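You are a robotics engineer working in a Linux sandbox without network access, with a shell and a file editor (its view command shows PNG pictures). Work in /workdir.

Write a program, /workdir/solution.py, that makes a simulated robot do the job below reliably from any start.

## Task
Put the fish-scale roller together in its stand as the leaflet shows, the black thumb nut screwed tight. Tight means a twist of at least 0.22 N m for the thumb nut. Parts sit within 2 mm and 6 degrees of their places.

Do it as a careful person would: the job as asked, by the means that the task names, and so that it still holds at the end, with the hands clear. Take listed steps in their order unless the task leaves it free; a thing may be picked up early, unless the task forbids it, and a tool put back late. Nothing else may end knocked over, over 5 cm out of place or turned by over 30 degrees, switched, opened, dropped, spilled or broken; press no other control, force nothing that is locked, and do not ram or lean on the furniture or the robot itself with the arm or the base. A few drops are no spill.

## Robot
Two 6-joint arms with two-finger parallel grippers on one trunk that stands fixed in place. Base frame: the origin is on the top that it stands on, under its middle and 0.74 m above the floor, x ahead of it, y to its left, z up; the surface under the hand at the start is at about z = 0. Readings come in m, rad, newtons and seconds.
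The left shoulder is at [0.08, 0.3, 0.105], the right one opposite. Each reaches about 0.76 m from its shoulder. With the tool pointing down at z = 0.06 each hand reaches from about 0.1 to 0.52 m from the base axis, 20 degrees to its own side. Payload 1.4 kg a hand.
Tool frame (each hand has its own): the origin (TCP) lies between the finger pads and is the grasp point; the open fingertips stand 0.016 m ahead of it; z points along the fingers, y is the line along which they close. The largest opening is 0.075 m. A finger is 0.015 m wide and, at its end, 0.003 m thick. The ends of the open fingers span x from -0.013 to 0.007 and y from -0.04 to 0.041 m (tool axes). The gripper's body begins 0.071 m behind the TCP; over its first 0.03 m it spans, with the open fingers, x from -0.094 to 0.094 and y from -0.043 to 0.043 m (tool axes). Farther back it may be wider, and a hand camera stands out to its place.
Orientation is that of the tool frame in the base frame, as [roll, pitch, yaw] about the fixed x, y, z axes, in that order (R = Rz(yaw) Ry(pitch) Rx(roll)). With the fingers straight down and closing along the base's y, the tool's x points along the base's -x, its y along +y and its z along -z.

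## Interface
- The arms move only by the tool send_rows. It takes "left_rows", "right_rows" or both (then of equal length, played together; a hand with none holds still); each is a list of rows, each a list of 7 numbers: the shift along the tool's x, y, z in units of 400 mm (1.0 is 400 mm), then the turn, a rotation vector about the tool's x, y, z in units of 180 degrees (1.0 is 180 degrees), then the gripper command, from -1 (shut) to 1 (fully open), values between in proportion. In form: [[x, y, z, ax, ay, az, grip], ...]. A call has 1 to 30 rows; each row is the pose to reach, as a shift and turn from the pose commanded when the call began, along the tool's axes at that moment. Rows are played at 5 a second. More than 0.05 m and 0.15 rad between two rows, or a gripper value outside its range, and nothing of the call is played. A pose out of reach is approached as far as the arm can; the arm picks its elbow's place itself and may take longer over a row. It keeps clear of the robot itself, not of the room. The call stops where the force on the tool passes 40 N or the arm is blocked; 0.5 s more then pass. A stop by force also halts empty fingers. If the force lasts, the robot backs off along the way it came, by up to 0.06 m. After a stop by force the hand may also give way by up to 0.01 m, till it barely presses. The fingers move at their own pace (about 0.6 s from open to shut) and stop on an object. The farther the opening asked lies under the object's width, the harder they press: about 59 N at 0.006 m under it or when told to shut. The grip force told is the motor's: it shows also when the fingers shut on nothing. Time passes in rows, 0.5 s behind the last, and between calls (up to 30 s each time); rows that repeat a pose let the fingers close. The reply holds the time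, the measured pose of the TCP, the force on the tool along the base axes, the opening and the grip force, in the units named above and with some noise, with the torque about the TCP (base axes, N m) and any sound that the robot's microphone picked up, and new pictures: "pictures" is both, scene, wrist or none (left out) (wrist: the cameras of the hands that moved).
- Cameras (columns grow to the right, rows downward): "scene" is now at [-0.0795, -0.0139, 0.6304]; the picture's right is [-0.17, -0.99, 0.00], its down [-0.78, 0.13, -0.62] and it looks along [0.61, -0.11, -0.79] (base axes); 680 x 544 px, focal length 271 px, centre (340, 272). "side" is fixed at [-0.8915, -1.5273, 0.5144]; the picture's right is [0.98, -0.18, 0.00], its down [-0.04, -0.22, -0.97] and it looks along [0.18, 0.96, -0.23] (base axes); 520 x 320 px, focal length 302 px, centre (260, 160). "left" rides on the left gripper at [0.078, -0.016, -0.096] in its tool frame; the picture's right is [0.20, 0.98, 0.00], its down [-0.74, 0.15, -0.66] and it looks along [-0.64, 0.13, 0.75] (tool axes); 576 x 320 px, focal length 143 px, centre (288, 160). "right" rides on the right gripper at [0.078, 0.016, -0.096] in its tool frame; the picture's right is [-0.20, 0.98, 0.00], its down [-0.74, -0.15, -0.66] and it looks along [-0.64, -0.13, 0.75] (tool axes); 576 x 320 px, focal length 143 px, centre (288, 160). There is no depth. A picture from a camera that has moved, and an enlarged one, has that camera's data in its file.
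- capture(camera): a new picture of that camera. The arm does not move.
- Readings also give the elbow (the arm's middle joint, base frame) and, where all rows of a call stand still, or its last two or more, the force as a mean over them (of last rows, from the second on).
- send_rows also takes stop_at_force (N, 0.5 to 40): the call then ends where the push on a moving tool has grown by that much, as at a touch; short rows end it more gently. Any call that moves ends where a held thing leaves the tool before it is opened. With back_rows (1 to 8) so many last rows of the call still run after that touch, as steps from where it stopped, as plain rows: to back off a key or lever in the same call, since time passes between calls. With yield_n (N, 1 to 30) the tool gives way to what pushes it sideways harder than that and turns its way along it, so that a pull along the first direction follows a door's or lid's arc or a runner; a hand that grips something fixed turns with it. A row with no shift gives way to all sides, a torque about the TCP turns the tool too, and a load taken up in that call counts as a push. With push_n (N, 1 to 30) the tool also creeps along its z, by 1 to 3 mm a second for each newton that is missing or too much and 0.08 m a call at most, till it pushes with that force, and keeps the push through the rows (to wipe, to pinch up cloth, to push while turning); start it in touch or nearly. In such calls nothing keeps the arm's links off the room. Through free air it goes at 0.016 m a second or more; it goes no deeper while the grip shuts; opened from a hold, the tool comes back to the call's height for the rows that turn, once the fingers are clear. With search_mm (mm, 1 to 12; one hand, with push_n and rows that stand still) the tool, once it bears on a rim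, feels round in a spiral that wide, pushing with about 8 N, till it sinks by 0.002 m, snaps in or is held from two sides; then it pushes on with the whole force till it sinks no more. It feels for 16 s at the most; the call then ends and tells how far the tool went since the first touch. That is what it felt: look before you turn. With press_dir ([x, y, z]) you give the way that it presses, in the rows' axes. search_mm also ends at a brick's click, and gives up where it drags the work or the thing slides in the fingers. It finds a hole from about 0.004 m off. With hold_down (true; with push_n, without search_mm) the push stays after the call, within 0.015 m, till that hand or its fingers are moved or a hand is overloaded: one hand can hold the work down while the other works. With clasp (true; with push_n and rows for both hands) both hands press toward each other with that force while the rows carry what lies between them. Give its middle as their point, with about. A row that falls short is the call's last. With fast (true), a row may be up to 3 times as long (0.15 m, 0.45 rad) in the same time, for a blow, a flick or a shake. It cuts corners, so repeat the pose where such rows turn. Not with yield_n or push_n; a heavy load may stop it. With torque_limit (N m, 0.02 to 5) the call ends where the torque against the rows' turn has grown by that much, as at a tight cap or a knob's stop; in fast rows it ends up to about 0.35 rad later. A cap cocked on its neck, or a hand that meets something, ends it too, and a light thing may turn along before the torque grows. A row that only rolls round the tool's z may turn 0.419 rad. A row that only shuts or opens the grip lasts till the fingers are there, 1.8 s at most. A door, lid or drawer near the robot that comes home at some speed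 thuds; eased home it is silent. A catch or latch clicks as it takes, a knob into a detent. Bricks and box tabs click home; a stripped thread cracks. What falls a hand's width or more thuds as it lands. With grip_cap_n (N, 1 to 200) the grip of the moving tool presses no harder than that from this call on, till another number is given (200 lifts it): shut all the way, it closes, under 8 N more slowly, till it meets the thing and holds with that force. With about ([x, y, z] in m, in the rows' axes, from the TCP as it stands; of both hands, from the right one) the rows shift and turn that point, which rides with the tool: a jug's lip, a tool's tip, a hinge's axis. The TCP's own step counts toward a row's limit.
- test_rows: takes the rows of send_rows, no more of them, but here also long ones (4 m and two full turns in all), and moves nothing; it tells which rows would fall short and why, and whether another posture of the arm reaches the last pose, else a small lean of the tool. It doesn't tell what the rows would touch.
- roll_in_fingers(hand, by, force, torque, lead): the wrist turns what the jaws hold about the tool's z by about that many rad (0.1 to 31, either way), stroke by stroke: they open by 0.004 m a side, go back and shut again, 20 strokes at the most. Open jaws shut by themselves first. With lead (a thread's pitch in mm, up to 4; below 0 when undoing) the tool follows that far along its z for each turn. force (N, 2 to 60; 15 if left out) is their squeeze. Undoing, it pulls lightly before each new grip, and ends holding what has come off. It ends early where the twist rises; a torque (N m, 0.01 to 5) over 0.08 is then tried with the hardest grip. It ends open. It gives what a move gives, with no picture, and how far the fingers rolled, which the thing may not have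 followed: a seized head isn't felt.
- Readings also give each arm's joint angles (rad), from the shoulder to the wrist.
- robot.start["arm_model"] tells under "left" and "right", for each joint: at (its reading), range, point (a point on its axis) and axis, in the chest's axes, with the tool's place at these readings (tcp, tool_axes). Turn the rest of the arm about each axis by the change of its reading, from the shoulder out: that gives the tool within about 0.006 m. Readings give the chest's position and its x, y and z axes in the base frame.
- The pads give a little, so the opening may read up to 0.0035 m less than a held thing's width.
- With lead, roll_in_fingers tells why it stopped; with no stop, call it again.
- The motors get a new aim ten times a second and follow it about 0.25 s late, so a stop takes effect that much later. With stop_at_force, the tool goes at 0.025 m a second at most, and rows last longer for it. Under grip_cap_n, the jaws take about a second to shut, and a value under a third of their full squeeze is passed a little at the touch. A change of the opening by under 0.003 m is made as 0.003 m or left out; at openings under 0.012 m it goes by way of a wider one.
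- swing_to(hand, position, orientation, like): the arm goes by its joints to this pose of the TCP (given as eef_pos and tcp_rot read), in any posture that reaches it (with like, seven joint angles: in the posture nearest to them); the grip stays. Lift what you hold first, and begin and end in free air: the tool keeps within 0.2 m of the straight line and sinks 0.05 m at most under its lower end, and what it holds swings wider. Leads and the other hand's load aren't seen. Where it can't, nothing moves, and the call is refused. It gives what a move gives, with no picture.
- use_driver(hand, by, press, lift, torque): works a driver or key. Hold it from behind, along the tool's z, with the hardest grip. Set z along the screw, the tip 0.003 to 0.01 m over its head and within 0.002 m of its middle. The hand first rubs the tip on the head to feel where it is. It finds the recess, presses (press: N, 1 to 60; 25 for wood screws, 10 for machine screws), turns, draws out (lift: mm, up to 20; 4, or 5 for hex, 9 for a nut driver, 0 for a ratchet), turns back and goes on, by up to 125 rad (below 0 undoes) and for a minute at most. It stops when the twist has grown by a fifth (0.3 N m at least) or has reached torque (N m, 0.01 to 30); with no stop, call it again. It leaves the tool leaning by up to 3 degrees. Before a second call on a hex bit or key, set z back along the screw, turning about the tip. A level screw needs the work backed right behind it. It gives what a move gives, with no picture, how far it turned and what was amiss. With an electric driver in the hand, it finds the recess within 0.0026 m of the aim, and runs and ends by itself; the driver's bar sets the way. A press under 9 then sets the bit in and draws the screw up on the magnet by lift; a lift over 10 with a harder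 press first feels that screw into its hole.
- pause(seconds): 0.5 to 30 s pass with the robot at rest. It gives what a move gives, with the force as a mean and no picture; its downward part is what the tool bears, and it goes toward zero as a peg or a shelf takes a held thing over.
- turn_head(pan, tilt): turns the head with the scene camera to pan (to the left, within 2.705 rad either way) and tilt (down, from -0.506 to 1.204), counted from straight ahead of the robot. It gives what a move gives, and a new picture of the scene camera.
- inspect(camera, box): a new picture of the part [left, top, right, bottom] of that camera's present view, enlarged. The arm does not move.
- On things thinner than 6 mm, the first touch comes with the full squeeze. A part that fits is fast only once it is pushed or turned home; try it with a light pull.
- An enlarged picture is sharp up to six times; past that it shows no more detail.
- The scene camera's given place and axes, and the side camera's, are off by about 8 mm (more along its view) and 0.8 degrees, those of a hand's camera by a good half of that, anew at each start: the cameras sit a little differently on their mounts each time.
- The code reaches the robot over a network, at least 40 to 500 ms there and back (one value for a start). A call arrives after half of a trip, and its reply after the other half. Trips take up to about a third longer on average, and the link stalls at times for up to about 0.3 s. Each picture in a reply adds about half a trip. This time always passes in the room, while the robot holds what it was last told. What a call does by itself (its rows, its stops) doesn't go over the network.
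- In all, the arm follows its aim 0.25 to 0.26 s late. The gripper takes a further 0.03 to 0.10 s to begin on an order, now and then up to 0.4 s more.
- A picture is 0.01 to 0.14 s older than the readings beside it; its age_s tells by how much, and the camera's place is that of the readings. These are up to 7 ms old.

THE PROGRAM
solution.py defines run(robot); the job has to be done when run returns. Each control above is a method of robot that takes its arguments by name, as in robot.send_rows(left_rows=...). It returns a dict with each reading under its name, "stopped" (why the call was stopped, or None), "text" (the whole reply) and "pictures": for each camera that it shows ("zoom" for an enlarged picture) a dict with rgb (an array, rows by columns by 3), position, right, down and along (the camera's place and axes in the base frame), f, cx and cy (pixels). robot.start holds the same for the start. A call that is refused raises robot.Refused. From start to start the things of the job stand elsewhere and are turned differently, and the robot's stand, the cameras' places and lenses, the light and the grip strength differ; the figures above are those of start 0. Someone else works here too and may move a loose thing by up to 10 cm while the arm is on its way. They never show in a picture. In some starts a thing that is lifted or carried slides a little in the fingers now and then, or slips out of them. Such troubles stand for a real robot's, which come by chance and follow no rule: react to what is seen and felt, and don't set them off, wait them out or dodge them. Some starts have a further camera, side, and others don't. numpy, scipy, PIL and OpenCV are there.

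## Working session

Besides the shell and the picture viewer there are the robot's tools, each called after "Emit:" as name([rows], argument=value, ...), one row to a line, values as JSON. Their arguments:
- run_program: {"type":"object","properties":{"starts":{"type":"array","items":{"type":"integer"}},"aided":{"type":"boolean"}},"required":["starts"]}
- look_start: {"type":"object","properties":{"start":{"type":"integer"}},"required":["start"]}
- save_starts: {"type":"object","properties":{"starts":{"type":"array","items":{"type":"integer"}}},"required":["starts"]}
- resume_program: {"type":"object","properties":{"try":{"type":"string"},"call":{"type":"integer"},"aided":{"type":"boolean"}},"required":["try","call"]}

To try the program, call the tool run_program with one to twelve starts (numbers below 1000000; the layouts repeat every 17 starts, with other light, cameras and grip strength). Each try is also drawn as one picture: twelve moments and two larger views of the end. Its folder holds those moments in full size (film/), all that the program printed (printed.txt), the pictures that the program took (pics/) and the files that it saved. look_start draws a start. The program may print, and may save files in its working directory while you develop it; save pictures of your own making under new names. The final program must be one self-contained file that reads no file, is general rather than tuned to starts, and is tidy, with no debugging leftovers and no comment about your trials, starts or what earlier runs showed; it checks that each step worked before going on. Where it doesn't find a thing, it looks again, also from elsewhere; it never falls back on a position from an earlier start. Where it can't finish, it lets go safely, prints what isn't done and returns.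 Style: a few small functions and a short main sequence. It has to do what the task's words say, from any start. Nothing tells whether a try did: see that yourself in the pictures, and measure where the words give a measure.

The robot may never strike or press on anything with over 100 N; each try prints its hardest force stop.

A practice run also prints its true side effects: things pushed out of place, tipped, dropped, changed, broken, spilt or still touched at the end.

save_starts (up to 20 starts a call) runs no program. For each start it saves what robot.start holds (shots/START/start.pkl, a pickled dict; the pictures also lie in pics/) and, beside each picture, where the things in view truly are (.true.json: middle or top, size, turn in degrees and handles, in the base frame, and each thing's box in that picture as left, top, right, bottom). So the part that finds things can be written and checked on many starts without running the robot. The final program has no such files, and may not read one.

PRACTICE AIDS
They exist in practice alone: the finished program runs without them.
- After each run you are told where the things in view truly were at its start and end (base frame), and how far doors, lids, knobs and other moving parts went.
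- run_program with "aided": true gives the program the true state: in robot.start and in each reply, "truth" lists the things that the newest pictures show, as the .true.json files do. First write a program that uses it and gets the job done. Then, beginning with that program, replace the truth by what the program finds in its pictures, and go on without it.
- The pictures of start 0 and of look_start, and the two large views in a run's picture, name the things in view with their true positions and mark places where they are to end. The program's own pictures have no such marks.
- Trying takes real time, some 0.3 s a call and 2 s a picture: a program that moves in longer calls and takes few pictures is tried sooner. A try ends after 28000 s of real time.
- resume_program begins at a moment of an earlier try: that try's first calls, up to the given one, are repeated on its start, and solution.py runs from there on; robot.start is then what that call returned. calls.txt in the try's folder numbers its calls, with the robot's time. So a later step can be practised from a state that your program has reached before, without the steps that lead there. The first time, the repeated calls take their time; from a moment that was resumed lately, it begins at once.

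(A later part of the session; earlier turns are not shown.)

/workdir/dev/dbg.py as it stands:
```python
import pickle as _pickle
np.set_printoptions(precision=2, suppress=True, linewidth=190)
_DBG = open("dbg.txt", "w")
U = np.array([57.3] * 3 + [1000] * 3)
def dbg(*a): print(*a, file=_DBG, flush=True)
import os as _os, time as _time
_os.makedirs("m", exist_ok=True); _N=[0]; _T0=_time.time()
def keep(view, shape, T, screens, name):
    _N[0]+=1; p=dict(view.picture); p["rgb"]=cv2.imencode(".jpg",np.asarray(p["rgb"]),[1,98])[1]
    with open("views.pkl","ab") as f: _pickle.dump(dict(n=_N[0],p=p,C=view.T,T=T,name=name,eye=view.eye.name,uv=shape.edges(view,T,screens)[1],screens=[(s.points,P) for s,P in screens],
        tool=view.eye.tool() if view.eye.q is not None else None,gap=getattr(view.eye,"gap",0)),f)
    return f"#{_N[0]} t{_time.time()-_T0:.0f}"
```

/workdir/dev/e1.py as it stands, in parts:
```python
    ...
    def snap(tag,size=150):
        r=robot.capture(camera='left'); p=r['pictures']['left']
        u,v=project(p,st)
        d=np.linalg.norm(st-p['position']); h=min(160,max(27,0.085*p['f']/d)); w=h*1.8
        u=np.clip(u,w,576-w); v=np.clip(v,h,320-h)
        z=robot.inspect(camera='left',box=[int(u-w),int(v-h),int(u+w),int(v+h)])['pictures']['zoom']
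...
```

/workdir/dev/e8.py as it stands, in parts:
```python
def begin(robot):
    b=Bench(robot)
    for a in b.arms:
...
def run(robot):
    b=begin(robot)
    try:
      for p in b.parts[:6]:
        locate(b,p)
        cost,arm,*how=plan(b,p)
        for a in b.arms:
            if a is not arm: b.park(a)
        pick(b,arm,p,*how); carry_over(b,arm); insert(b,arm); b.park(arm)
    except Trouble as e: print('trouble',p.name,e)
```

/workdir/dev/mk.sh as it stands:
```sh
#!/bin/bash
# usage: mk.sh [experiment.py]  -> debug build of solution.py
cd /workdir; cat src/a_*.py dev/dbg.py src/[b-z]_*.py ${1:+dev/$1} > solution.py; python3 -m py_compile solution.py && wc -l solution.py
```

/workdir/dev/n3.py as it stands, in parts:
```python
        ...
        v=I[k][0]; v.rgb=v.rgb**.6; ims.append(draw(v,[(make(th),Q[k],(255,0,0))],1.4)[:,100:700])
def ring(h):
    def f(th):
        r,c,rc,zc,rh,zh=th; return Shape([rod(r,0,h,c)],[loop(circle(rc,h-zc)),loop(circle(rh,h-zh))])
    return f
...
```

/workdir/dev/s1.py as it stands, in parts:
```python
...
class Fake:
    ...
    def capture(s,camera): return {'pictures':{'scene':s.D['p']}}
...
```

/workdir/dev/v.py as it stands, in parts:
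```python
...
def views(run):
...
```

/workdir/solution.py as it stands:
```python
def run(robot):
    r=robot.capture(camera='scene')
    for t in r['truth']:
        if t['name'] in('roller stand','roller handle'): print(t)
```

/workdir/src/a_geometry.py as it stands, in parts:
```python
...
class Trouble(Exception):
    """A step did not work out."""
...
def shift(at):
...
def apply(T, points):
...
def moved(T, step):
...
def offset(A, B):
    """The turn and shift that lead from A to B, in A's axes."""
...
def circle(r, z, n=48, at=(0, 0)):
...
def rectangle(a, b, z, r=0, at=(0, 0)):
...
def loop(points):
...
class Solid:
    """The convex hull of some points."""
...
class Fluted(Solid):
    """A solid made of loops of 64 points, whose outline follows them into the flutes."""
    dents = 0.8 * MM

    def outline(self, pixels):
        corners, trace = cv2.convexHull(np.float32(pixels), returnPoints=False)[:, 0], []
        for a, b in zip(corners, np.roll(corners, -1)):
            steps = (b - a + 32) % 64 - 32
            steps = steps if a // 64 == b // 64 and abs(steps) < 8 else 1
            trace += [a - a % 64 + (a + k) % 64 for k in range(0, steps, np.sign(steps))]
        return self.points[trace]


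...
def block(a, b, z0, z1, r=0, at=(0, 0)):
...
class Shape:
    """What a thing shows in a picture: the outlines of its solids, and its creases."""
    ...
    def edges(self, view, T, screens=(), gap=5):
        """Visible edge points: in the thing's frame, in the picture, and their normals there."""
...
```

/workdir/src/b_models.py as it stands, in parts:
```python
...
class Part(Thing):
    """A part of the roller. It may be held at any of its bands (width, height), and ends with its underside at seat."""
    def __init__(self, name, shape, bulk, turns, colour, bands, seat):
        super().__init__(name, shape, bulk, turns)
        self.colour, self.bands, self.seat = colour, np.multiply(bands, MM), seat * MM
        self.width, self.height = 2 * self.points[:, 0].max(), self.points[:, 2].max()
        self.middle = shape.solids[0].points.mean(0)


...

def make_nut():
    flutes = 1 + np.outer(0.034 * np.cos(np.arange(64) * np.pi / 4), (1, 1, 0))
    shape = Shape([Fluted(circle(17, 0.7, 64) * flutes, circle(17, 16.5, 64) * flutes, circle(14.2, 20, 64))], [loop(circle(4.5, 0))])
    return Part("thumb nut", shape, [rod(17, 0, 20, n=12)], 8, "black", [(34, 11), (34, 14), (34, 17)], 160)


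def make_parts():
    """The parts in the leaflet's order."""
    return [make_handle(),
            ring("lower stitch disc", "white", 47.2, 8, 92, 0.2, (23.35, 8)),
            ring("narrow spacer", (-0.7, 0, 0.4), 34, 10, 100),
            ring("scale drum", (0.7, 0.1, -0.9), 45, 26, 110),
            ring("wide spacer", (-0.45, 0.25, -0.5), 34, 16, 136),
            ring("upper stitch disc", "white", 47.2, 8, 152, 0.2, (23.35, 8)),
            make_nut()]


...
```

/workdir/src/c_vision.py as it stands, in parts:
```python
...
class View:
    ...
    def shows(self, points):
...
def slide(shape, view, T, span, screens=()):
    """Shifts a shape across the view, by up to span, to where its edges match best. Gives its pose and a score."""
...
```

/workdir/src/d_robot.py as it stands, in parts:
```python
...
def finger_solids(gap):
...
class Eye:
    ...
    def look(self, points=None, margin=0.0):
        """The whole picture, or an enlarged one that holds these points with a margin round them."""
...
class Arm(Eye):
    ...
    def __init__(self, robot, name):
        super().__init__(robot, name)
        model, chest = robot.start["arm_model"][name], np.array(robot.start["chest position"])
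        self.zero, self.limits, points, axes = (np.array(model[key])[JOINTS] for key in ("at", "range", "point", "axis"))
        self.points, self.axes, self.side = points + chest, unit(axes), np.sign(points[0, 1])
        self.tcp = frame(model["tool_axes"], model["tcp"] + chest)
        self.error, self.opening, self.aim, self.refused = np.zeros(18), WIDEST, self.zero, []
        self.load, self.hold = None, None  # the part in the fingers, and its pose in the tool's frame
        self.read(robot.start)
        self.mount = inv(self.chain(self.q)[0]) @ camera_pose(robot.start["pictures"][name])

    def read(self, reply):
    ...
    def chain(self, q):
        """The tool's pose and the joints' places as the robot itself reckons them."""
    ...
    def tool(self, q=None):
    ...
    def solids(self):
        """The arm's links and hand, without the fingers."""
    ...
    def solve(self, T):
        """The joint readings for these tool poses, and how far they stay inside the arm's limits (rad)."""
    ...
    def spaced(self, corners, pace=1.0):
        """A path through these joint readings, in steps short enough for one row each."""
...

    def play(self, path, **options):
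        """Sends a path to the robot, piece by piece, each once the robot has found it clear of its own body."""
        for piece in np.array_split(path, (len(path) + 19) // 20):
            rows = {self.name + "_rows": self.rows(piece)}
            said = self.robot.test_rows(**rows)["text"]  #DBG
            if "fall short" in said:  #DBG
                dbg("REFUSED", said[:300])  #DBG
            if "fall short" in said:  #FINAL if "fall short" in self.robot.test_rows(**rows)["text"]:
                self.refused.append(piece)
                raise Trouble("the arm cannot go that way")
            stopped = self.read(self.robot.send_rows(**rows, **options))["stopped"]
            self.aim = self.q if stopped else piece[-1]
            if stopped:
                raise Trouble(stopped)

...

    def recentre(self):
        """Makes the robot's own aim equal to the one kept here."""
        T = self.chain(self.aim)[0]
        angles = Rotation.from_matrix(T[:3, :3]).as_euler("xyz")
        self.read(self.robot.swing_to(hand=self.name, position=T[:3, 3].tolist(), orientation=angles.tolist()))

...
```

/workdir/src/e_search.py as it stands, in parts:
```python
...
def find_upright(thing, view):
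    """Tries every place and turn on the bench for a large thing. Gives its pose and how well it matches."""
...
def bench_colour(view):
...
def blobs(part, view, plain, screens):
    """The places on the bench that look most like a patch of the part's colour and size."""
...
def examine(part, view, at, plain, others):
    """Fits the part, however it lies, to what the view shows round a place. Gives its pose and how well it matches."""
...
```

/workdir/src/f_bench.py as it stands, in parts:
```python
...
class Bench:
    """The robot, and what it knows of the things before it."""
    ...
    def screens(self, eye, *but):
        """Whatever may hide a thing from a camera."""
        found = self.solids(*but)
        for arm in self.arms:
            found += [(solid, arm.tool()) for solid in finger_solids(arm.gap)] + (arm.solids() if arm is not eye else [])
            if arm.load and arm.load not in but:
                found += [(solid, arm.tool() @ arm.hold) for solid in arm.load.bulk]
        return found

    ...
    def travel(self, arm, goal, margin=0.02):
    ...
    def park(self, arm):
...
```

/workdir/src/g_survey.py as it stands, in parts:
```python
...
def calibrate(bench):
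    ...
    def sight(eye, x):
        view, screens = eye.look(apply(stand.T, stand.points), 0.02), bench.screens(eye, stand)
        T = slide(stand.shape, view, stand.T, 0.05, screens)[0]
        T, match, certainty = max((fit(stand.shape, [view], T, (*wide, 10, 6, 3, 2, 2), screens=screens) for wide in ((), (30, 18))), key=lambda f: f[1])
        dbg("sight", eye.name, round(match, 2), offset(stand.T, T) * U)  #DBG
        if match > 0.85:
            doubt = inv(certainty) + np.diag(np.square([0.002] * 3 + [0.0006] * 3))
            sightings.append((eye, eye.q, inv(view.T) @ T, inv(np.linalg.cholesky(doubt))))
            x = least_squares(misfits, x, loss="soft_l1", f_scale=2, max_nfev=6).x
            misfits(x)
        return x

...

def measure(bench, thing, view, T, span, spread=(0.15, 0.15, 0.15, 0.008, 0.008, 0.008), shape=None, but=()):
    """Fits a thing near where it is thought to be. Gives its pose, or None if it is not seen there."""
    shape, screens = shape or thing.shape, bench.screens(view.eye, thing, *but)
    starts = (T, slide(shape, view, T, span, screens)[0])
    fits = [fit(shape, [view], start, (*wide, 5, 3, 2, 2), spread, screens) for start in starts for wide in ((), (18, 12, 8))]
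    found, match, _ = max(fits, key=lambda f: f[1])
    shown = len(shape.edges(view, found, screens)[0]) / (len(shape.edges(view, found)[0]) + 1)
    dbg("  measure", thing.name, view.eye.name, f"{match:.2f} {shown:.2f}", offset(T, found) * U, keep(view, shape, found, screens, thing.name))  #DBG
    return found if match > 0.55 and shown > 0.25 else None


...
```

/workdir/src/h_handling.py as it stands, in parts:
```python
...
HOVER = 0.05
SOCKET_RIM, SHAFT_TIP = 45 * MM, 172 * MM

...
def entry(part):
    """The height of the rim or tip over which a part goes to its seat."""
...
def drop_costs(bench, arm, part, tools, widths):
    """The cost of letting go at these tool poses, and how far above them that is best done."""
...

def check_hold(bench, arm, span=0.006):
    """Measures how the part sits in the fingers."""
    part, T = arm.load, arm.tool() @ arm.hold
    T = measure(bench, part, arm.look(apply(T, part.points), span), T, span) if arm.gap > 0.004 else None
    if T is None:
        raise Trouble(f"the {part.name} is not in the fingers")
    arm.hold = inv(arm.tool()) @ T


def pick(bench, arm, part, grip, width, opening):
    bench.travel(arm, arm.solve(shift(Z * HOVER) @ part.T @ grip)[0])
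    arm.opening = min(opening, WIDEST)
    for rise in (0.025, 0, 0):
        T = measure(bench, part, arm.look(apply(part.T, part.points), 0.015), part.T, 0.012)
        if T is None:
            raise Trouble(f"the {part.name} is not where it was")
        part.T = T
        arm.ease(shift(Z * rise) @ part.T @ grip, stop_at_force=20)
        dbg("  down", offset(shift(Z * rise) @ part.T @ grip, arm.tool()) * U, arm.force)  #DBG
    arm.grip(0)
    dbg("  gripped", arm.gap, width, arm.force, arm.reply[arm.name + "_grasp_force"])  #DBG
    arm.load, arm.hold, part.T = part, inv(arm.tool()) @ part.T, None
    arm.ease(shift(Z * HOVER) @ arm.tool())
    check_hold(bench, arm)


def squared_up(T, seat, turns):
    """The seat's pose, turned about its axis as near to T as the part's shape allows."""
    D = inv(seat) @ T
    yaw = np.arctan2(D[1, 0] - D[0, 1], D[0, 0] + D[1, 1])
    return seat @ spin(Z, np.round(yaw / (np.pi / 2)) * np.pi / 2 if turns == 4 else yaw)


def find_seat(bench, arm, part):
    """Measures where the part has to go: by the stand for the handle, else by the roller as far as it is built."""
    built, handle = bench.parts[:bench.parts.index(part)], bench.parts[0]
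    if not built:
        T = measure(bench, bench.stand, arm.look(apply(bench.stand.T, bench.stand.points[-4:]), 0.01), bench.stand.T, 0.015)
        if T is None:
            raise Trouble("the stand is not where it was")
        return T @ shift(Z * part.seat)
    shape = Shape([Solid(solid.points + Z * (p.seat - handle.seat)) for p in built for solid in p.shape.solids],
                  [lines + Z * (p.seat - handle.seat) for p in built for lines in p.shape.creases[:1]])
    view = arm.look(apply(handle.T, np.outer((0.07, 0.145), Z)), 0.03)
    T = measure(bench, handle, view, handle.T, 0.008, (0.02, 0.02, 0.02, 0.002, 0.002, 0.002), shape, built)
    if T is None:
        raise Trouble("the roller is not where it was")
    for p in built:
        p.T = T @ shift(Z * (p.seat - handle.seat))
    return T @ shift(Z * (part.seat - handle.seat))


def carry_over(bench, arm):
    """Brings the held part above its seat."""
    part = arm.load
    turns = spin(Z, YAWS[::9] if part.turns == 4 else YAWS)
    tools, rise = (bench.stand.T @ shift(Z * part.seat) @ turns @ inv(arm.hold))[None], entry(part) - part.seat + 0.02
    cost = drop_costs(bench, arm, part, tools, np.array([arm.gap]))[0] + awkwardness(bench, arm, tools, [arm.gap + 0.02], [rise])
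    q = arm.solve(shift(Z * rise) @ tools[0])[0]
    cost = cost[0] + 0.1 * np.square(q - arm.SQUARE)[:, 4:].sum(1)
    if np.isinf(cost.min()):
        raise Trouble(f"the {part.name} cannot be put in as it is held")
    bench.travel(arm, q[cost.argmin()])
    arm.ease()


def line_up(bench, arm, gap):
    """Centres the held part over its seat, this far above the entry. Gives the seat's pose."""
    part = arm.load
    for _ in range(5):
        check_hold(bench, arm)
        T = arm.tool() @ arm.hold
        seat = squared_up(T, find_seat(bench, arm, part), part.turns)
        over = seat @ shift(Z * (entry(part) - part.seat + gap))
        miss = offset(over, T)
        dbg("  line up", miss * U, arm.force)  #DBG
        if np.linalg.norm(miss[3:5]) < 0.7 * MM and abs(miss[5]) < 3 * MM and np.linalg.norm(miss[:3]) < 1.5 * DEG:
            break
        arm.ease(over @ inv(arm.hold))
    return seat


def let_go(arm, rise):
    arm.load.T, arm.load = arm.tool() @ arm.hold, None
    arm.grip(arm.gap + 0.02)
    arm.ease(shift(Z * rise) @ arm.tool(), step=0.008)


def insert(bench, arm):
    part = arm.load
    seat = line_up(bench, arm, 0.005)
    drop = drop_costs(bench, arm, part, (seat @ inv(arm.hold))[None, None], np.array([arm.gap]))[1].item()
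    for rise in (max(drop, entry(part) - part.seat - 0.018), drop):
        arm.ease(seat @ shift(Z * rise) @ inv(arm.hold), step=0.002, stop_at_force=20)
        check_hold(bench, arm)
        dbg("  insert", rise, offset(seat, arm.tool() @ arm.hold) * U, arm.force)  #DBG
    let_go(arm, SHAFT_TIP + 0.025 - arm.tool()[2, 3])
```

View /workdir/pics/a.png

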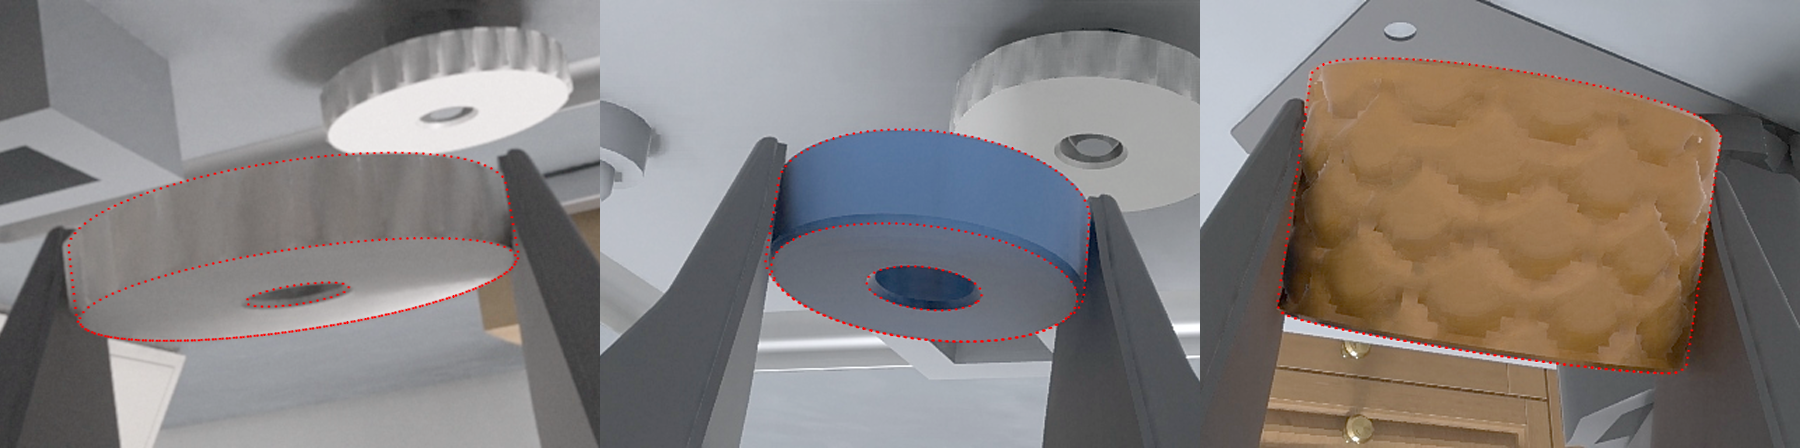

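```bash
cd /workdir && python3 - <<'E'
def sub(p,a,b,n=1):
    s=open('src/'+p).read(); assert a in s,(p,a); open('src/'+p,'w').write(s.replace(a,b))
def cut(p,a,b,new):
    s=open('src/'+p).read(); i=s.index(a); j=s.index(b,i) if b else len(s); open('src/'+p,'w').write(s[:i]+new+s[j:])
open('dev/ed.py','w').write('''import glob
def P(p): return glob.glob('/workdir/src/'+p+'_*.py')[0]
def sub(p,a,b):
    s=open(P(p)).read(); assert a in s,(p,a); open(P(p),'w').write(s.replace(a,b))
def cut(p,a,b,new):
    s=open(P(p)).read(); i=s.index(a); j=s.index(b,i) if b else len(s); open(P(p),'w').write(s[:i]+new+s[j:])
''')
E
cd dev && python3 - <<'E'
from ed import *
cut('b','def ring(','def make_nut','''def ring(name, colour, width, height, seat):
    r = width / 2
    shape = Shape([rod(r, 0, height, 0.6)], [loop(circle(r - 0.6, height)), loop(circle(6.2, height)), loop(circle(5.4, height - 0.8))])
    bands = [(width, z) for z in np.linspace(height / 2, height - 2.5, 3)]
    return Part(name, shape, [rod(r + 0.4, 0, height, n=12)], 0, colour, bands, seat)


def make_handle():
    grip = Solid(rectangle(11, 11, 0, 3), rectangle(12, 12, 1, 4), rectangle(12, 12, 78, 4))
    shape = Shape([grip, rod(16, 78, 84), rod(5, 84, 152, 0.5), rod(3.65, 152, 164, 0.7)], [loop(circle(16, 84))])
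    bulk = [block(12, 12, 0, 78, 4), rod(16.4, 78, 84, n=12), rod(5.3, 84, 164, n=8)]
    return Part("handle", shape, bulk, 4, (-0.1, -0.8, 0.1), [(32, 81), (10, 102), (10, 122), (10, 140)], 12)


''')
sub('b','self.middle = shape.solids[0].points.mean(0)','self.middle = bulk[0].points.mean(0)')
cut('b','            ring("lower','            make_nut','''            ring("lower stitch disc", "white", 47.9, 8, 96),
            ring("narrow spacer", (-0.7, 0, 0.4), 34, 10, 104),
            ring("scale drum", (0.7, 0.1, -0.9), 45, 26, 114),
            ring("wide spacer", (-0.45, 0.25, -0.5), 34, 16, 140),
            ring("upper stitch disc", "white", 47.9, 8, 156),
''')
sub('b','(34, 17)], 160)','(34, 17)], 164)')
sub('h','172 * MM','176 * MM')
cut('d','    def play(','    def recentre','''    def play(self, path, length=30, **options):
        """Sends a path to the robot, piece by piece, each once the robot has found it clear of its own body."""
        for piece in np.array_split(path, -(-len(path) // length)):
            rows = {self.name + "_rows": self.rows(piece)}
            said = self.robot.test_rows(**rows)["text"]
            if "fall short" in said:
                dbg("REFUSED", said[:300])  #DBG
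                self.refused.append(piece)
                raise Trouble("the arm cannot go that way")
            stopped = self.read(self.robot.send_rows(**rows, **options))["stopped"]
            self.aim = self.q if stopped else piece[-1]
            if stopped:
                raise Trouble(stopped)

    def move(self, corners, pace=1.0, **options):
        self.play(self.spaced(corners, pace), 20, **options)

    def wiggle(self, strengths):
        """Offsets for a path that keep the joints from sticking; strength 1 is just what their friction holds back."""
        reach = np.linalg.norm(self.chain(self.aim)[1][4, :2] - self.points[0, :2])
        friction = np.array([5, 3 + 24 * reach, -10, 7, 6, 5]) / 1000
        return np.outer(strengths * (-1) ** (np.arange(len(strengths)) // 2), friction)

    def ease(self, T, step=4 * MM, settle=True, **options):
        """Takes the tool straight to T. In free air it can then settle there, with a fading wiggle."""
        here = self.tool(self.aim - self.sag)
        way = offset(here, T)
        count = int(max(np.linalg.norm(way[3:]), 0.1 * np.linalg.norm(way[:3])) / step) + 1
        strengths = np.r_[[0.9] * count, np.linspace(1.8, 0.4, 24) if settle else np.linspace(1, 0.5, 8), 0]
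        path, room = self.solve(moved(here, np.outer(np.minimum(np.arange(1, len(strengths) + 1) / count, 1), way)))
        if room[-1] < 0:
            raise Trouble("that is out of reach")
        self.play(path + self.sag + self.wiggle(strengths), **options)
        if settle:
            self.sag = np.clip(0.3 * self.sag + 0.7 * (self.aim - self.q), -0.015, 0.015)

    def grip(self, opening, force=40):
        self.opening = min(opening, WIDEST)
        self.play([self.aim] * 6, grip_cap_n=force)

''')
sub('d','''        self.load, self.hold''','''        self.sag = np.zeros(6)  # how far the aim must lie beyond the readings that are wanted
        self.load, self.hold''')
sub('f','finger_solids(arm.gap)','finger_solids(arm.gap + 0.005)')
sub('g','''        T = slide(stand.shape, view, stand.T, 0.05, screens)[0]
        T, match, certainty = max((fit(stand.shape, [view], T, (*wide, 10, 6, 3, 2, 2), screens=screens) for wide in ((), (30, 18))), key=lambda f: f[1])
''','''        starts = [slide(stand.shape, view, moved(stand.T, np.r_[0, 0, turn, 0, 0, rise]), 0.05, screens)[0]
                  for turn in (-0.06, 0, 0.06) for rise in (-0.015, 0, 0.015)]
        T, match, certainty = max((fit(stand.shape, [view], T, (20, 14, 10, 6, 3, 2, 2), screens=screens) for T in starts), key=lambda f: f[1])
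''')
sub('g','match > 0.85','match > 0.93')
cut('g','def measure(',None,'''def measure(bench, thing, views, T, span, spread=(0.15, 0.15, 0.15, 0.008, 0.008, 0.008), shape=None, but=()):
    """Fits a thing near where it is thought to be. Gives its pose, or None if it is not seen there."""
    view, shape, screens = views[0], shape or thing.shape, bench.screens(views[0].eye, thing, *but)

    def best(starts, reaches):
        return max((fit(shape, views, start, reach + (5, 3, 2, 2), spread, screens) for start in starts for reach in reaches), key=lambda f: f[1])

    found = best((T, slide(shape, view, T, span, screens)[0]), [(), (18, 12, 8)])[0]
    ray = found[:3, 3] - view.T[:3, 3]
    found, match, _ = best([shift(ray * k) @ found for k in (0, -0.015, 0.015)], [()])
    shown = len(shape.edges(view, found, screens)[0]) / (len(shape.edges(view, found)[0]) + 1)
    dbg("  measure", thing.name, view.eye.name, f"{match:.2f} {shown:.2f}", (offset(T, found) * U).round(1), *[keep(v, shape, found, screens, thing.name) for v in views])  #DBG
    return found if match > 0.55 and shown > 0.25 else None


def search(bench, thing, eye):
    """Looks for a thing in all that a camera shows. Gives its pose or None."""
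    view = eye.look()
    if not isinstance(thing, Part):
        T, match = find_upright(thing, view)
        dbg("search", thing.name, eye.name, T[:3, 3] * 1000, round(match, 2))  #DBG
        if thing is bench.leaflet:
            return T if match > 0.55 else None
        return measure(bench, thing, [eye.look(apply(T, thing.points), 0.02)], T, 0.02, (0.004, 0.004, 0.1, 0.02, 0.02, 0.004))
    plain, best = bench_colour(view), (None, 0.62)
    for at in blobs(thing, view, plain, bench.screens(eye, thing, bench.stand, bench.pan) + [(solid, np.eye(4)) for solid in BODY]):
        found = examine(thing, eye.look(at, 0.045 + thing.middle[2] / 2), at, plain, bench.solids(thing))
        dbg("search", thing.name, eye.name, at * 1000, round(found[1], 2))  #DBG
        best = max(best, found, key=lambda f: f[1])
        if best[1] > 0.82:
            break
    return best[0]


def locate(bench, thing):
    """Sees with the head's camera whether a thing is where it was, and searches for it if not."""
    if thing.T is not None:
        view = bench.head.look(apply(thing.T, thing.points), 0.015)
        T = measure(bench, thing, [view], thing.T, 0.01)
        if T is not None:
            return
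    thing.T = search(bench, thing, bench.head)


''')
cut('h','def check_hold(','def squared_up','''def check_hold(bench, arm):
    """Measures how the part sits in the fingers. Gives the picture, which also shows what lies just under it."""
    part, T = arm.load, arm.tool() @ arm.hold
    view = arm.look(apply(T, np.r_[part.points, [Z * -0.018]]), 0.005)
    T = measure(bench, part, [view], T, 0.006) if arm.gap > 0.004 else None
    if T is None:
        raise Trouble(f"the {part.name} is not in the fingers")
    arm.hold = inv(arm.tool()) @ T
    return view


def pick(bench, arm, part, grip, width, opening):
    bench.travel(arm, arm.solve(shift(Z * HOVER) @ part.T @ grip)[0])
    arm.opening = min(opening, WIDEST)
    for rise in (0.025, 0, 0, 0):
        T = measure(bench, part, [arm.look(apply(part.T, part.points), 0.015)], part.T, 0.012)
        if T is None:
            raise Trouble(f"the {part.name} is not where it was")
        part.T = T
        if np.linalg.norm(offset(part.T @ grip, arm.tool())[3:]) < 1.5 * MM:
            break
        arm.ease(shift(Z * rise) @ part.T @ grip, stop_at_force=25)
        dbg("  down", offset(shift(Z * rise) @ part.T @ grip, arm.tool()) * U, arm.force)  #DBG
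    arm.grip(0)
    dbg("  gripped", arm.gap, width, arm.force, arm.reply[arm.name + "_grasp_force"])  #DBG
    arm.load, arm.hold, part.T = part, inv(arm.tool()) @ part.T, None
    arm.ease(shift(Z * HOVER) @ arm.tool(), settle=False)
    check_hold(bench, arm)


''')
cut('h','def find_seat(','def carry_over','''def find_seat(bench, arm, part, close):
    """Measures where the part has to go: by the stand for the handle, else by the roller as far as it is built."""
    built, handle, stand = bench.parts[:bench.parts.index(part)], bench.parts[0], bench.stand
    if not built:
        T = measure(bench, stand, [arm.look(apply(stand.T, stand.points[-4:]), 0.01), arm.look(apply(stand.T, Z * SOCKET_RIM), 0.03)], stand.T, 0.015)
        if T is None:
            raise Trouble("the stand is not where it was")
        return T @ shift(Z * part.seat)
    shape = Shape([Solid(solid.points + Z * (p.seat - handle.seat)) for p in built for solid in p.shape.solids],
                  [lines + Z * (p.seat - handle.seat) for p in built for lines in p.shape.creases[:1]])
    view = arm.look(apply(handle.T, np.outer((0.07, 0.145), Z)), 0.03)
    T = measure(bench, handle, [view, close], handle.T, 0.008, (0.02, 0.02, 0.02, 0.003, 0.003, 0.003), shape, built)
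    if T is None:
        raise Trouble("the roller is not where it was")
    for p in built:
        p.T = T @ shift(Z * (p.seat - handle.seat))
    return T @ shift(Z * (part.seat - handle.seat))


''')
sub('h','''    arm.ease()
''','')
sub('h','''        check_hold(bench, arm)
        T = arm.tool() @ arm.hold
        seat = squared_up(T, find_seat(bench, arm, part), part.turns)
''','''        seat = find_seat(bench, arm, part, check_hold(bench, arm))
        T = arm.tool() @ arm.hold
        seat = squared_up(T, seat, part.turns)
''')
sub('h','0.7 * MM','0.8 * MM')
sub('h','step=0.008)','step=0.008, settle=False)')
cut('h','def insert(',None,'''def lower(bench, arm, seat, rises):
    """Lowers the held part along the seat's axis, stage by stage. Tells whether nothing held it up."""
    for rise in rises:
        hold = arm.hold
        arm.ease(seat @ shift(Z * rise) @ inv(hold), 2.5 * MM, False, stop_at_force=25)
        check_hold(bench, arm)
        miss = offset(seat @ shift(Z * rise), arm.tool() @ arm.hold)
        dbg("  lower", round(rise, 4), (miss * U).round(1), arm.force)  #DBG
        if miss[5] > 4 * MM or np.linalg.norm(miss[3:5]) > 5 * MM or np.linalg.norm(miss[:2]) > 4 * DEG:
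            return False
    return True


def insert(bench, arm):
    part = arm.load
    top = entry(part) - part.seat
    for _ in range(4):
        seat = line_up(bench, arm, 0.006)
        drop = drop_costs(bench, arm, part, (seat @ inv(arm.hold))[None, None], np.array([arm.gap]))[1].item()
        if lower(bench, arm, seat, [rise for rise in (top - 0.008, top - 0.022) if rise > drop + 0.004] + [drop]):
            return let_go(arm, SHAFT_TIP + 0.025 - arm.tool()[2, 3])
        arm.ease(seat @ shift(Z * (top + 0.01)) @ inv(arm.hold), settle=False)
    raise Trouble(f"the {part.name} does not go in")


''')
E
python3 - <<'E'
s=open('e8.py').read()
s=s.replace("b.parts[:6]","b.parts").replace("carry_over(b,arm); insert(b,arm); b.park(arm)","""carry_over(b,arm)
        if p.turns==8: snap(b,line_up(b,arm,.006)); return
        insert(b,arm); b.park(arm)""")
open('e8.py','w').write(s)
open('dbg.py','a').write('''def snap(b, extra=None, name="state.pkl"):
    ts=(b.stand,b.pan,b.leaflet,*b.parts)
    _pickle.dump(dict(T=[t.T for t in ts],head=(b.head.mount,b.head.error),extra=extra,arms=[{**{k:v for k,v in vars(a).items() if k not in("robot","reply")},"load":ts.index(a.load) if a.load else None} for a in b.arms]),open(name,"wb"))
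def unsnap(robot, path):
    D=_pickle.load(open("/workdir/runs/"+path,"rb")); st=robot.start; robot.start=_pickle.load(open("/workdir/shots/0/start.pkl","rb")); b=Bench(robot); robot.start=st
    ts=(b.stand,b.pan,b.leaflet,*b.parts); b.head.mount,b.head.error=D["head"]; b.head.f=robot.capture(camera="scene")["pictures"]["scene"]["f"]
    for t,T in zip(ts,D["T"]): t.T=T
    for a,d in zip(b.arms,D["arms"]): vars(a).update(d); a.load=None if d["load"] is None else ts[d["load"]]
    return b,D["extra"]
''')
E
./mk.sh e8.py
```

```text
1022 solution.py
```

Emit:
run_program(starts=[6,11], aided=true)

```text
start 6: the program ran to its end; ended at 333 s after 227 calls; force stops 0; side effects: roller handle is still touched; picture: runs/016_start6/film.png
truly, at the start (base frame, m): roller stand middle [0.263, 0.157, 0.023], turned 11.0 degrees; roller handle middle [0.392, -0.167, 0.09], turned 62.0 degrees; stitch disc middle [0.332, -0.166, 0.022], turned -83.0 degrees; narrow spacer middle [0.254, -0.071, 0.023], turned -83.0 degrees; scale drum middle [0.139, -0.184, 0.022], turned 73.0 degrees; wide spacer middle [0.127, -0.093, 0.015], turned -122.0 degrees; stitch disc middle [0.318, -0.062, 0.022], turned -83.0 degrees; thumb nut middle [0.22, -0.22, 0.018], turned 64.0 degrees; roller pan middle [0.306, -0.124, 0.016], turned -83.0 degrees; leaflet middle [0.601, 0.12, 0.133], turned -84.0 degrees; sprinkles jar middle [0.295, -0.635, 0.035], turned -91.0 degrees
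truly, at the end (base frame, m): roller stand middle [0.26, 0.148, 0.023], turned -3.0 degrees; roller handle middle [0.255, 0.142, 0.138], turned 80.0 degrees; stitch disc middle [0.332, -0.166, 0.022], turned -83.0 degrees; narrow spacer middle [0.254, -0.071, 0.023], turned -83.0 degrees; scale drum middle [0.139, -0.184, 0.022], turned 73.0 degrees; wide spacer middle [0.127, -0.093, 0.015], turned -122.0 degrees; stitch disc middle [0.318, -0.062, 0.022], turned -83.0 degrees; thumb nut middle [0.22, -0.22, 0.018], turned 64.0 degrees; roller pan middle [0.306, -0.124, 0.016], turned -83.0 degrees; leaflet middle [0.601, 0.12, 0.133], turned -84.0 degrees
trouble handle the handle does not go in

start 11: the program ran to its end; ended at 292 s after 217 calls; force stops 0; side effects: roller handle is still touched; picture: runs/016_start11/film.png
truly, at the start (base frame, m): roller stand middle [0.282, 0.282, 0.023], turned -125.0 degrees; roller handle middle [0.269, -0.155, 0.09], turned -101.0 degrees; stitch disc middle [0.333, -0.154, 0.022], turned -99.0 degrees; narrow spacer middle [0.285, -0.04, 0.023], turned -99.0 degrees; scale drum middle [0.143, -0.033, 0.013], turned 68.0 degrees; wide spacer middle [0.141, -0.202, 0.017], turned 143.0 degrees; stitch disc middle [0.349, -0.05, 0.022], turned -99.0 degrees; thumb nut middle [0.182, -0.116, 0.018], turned -3.0 degrees; roller pan middle [0.32, -0.106, 0.016], turned -99.0 degrees; leaflet middle [0.664, 0.11, 0.133], turned -98.0 degrees; sprinkles jar middle [0.155, -0.566, 0.035], turned -104.0 degrees
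truly, at the end (base frame, m): roller stand middle [0.282, 0.282, 0.023], turned -125.0 degrees; roller handle middle [0.281, 0.28, 0.134], turned -127.0 degrees; stitch disc middle [0.333, -0.154, 0.022], turned -99.0 degrees; narrow spacer middle [0.285, -0.04, 0.023], turned -99.0 degrees; scale drum middle [0.143, -0.033, 0.013], turned 68.0 degrees; wide spacer middle [0.141, -0.202, 0.017], turned 143.0 degrees; stitch disc middle [0.349, -0.05, 0.022], turned -99.0 degrees; thumb nut middle [0.182, -0.116, 0.018], turned -3.0 degrees; roller pan middle [0.32, -0.106, 0.016], turned -99.0 degrees; leaflet middle [0.664, 0.11, 0.133], turned -98.0 degrees
trouble handle the handle does not go in
```

```bash
cd /workdir; for s in 6 11; do grep -v -e measure -e sight -e '^\[' -e search -e down runs/016_start$s/dbg.txt | sed 's/  */ /g' | cut -c1-90; tail -2 runs/016_start$s/dbg.txt | head -1; done
```

```text
calibrated 93.40910989419612 16 [259.65 154.74 0. ] 
plan handle left 0.65 pick 0.31/0.02 band 0 lean 60 open 0.056
plan handle right 0.57 pick 0.28/0.02 band 0 lean 60 open 0.056
 gripped 0.0311 0.032 [ 1.2 -0.3 0.2] 39.9
 line up [ 1.2 0.81 -0.3 -10.79 5.34 6.44] [-1.9 -4.5 -2.5]
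 line up [ 0.52 0.56 6.46 -0.84 1.66 -4.27] [-0.5 -0.9 -1.4]
 line up [ 0.75 1.31 4.12 -1.67 0.71 -3.22] [-0.5 -0.1 -1.9]
 line up [ 0.9 1.07 -1.37 -2.2 2.06 -2.6 ] [ 0.4 0.7 -1.1]
 line up [-0.38 -0.91 -8.83 -2.29 1.95 -0.07] [-0.6 -1.5 -2.9]
 lower 0.025 [-0.5 -0.4 6.9 3.9 -3.6 4.8] [-2.5 -2.6 -1.3]
 line up [ 0.18 0.34 -6.94 -3.34 3.61 -0.24] [-0.2 -0.5 -3.6]
 line up [-0.12 0.27 0.72 1.03 1.04 0.03] [1. 0.8 0.4]
 line up [ 0.32 0.48 0.19 -0.09 0.51 -0.26] [ 0.9 0.8 -1.5]
 lower 0.025 [-0.5 -0.4 7. 4. -1.8 3.8] [-0.1 -0.3 -1.1]
 lower 0.011 [-1.1 0.5 2.1 3.8 -0.5 12.5] [ 2.5 -0.6 0. ]
 line up [ 0.03 0.95 6.03 2.99 -2.17 -13.2 ] [ 1.8 2.4 -5.7]
 line up [ -1.24 -0.2 8.43 3.1 -2.5 -12.12] [ 1.6 1.7 -3.4]
 line up [ -2.67 -2.67 7.93 4.19 -3.36 -10.28] [ 2.3 2.3 -1.6]
 line up [ 0.8 -2.04 -3.59 7.49 -2.97 8.36] [ 0.1 -0.4 -0.4]
 line up [-1.73 -2.51 -0.3 3.03 -1.48 1.15] [ 0.2 -0.9 -1.8]
 lower 0.025 [-0.9 -1.5 0.8 2.8 -1.1 6.2] [ 1.4 -2. -1.2]
 line up [-0.35 -0.53 -2.45 0.05 -1.47 6.07] [-0.6 0.5 0.3]
 line up [1.05 1.28 1.22 0.95 2.84 2.57] [1.5 5. 2.1]
 line up [-0.93 -1.21 -0.46 0.49 -1.43 -1.29] [-0.3 1.3 -0.4]
 line up [0.03 0.1 0.23 0.39 0.11 0.36] [ 0.7 1.2 -2.1]
 lower 0.025 [-0.8 -1. 2.7 2.6 -2.4 4.9] [-0.6 0.1 -0.9]
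  measure handle right 0.76 0.88 [-0.4 -0.3  2.9  0.2 -0.4  0. ] #65 t263
calibrated 50.72260374052339 13 [278.53 281.14 0. ] 
plan handle left 0.65 pick 0.31/0.02 band 0 lean 60 open 0.056
plan handle right 0.59 pick 0.30/0.03 band 0 lean 60 open 0.056
 gripped 0.0308 0.032 [-0.3 -0.5 -0.4] 35.8
 line up [-1.56 0.32 1.87 0.61 -3.65 10.61] [-0.8 -3.1 -1.7]
 line up [-0.26 0.08 0.08 1.43 -0.5 -5.61] [ 0. -2.1 -2.4]
 line up [-0.9 -0.28 -0.37 1.2 -2.89 -4.77] [-0.7 -2.8 -1.8]
 line up [-0.33 -0.51 2.34 -0.02 0.81 -4.45] [1.6 4.6 0.4]
 line up [-0.87 -0.07 -0.38 1.07 -3.44 -2.71] [0.3 4.7 0.2]
 lower 0.025 [ 1.5 0.6 0.1 -1.7 5.2 9.9] [1.4 4.3 2.4]
 line up [-0.01 0.45 -1.44 -1.78 -0.59 7.86] [1. 8.3 1.9]
 line up [-0.5 -0.34 -0.02 3.63 -1.53 -1.97] [-1. -1.5 -1.8]
 line up [ 0.18 0.01 0.08 -1.15 -1.07 1.64] [-1.3 -2.3 -1.6]
 line up [-0.03 -0.09 -0.64 -0.25 0.52 -2.68] [-0.9 -3.9 -3.3]
 lower 0.025 [ 0.7 0. 1.7 -0.2 3.3 -0. ] [0.7 5.2 0.2]
 lower 0.011 [ 1.1 0.3 1.7 -0.4 4.3 5. ] [1.4 4.3 0.1]
 line up [-0.45 0.2 -2.13 -0.53 -2.61 5.93] [ -2.2 -11. -4.3]
 line up [ 0.58 0.44 0.1 -1.16 1.38 3.55] [ 0.1 -2.8 -1.6]
 line up [ 0.12 0.01 0.05 0.12 -0.69 0.92] [-0.6 -1.5 -0.8]
 lower 0.025 [ 0.6 0.2 -0.2 -0.6 1.3 4.3] [ 0.6 0. -0.9]
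 line up [-0.22 -0.18 -0.04 0.89 -0.72 -0.5 ] [-0.1 1.2 -0.9]
 line up [-0. -0.1 -0.04 -0.71 0.06 -0.23] [ 0.3 -0.5 -1.9]
 lower 0.025 [-0.1 0. 0.9 -0.8 0.9 -1.4] [ 1.4 4.1 -0.5]
 lower 0.011 [ 0.9 0.2 1.4 -1.3 3.3 4.3] [ 0.6 -1.4 -0.9]
  measure handle right 0.83 0.79 [ 0.5 -0.1  1.   0.4  1.5  0.3] #57 t244
```

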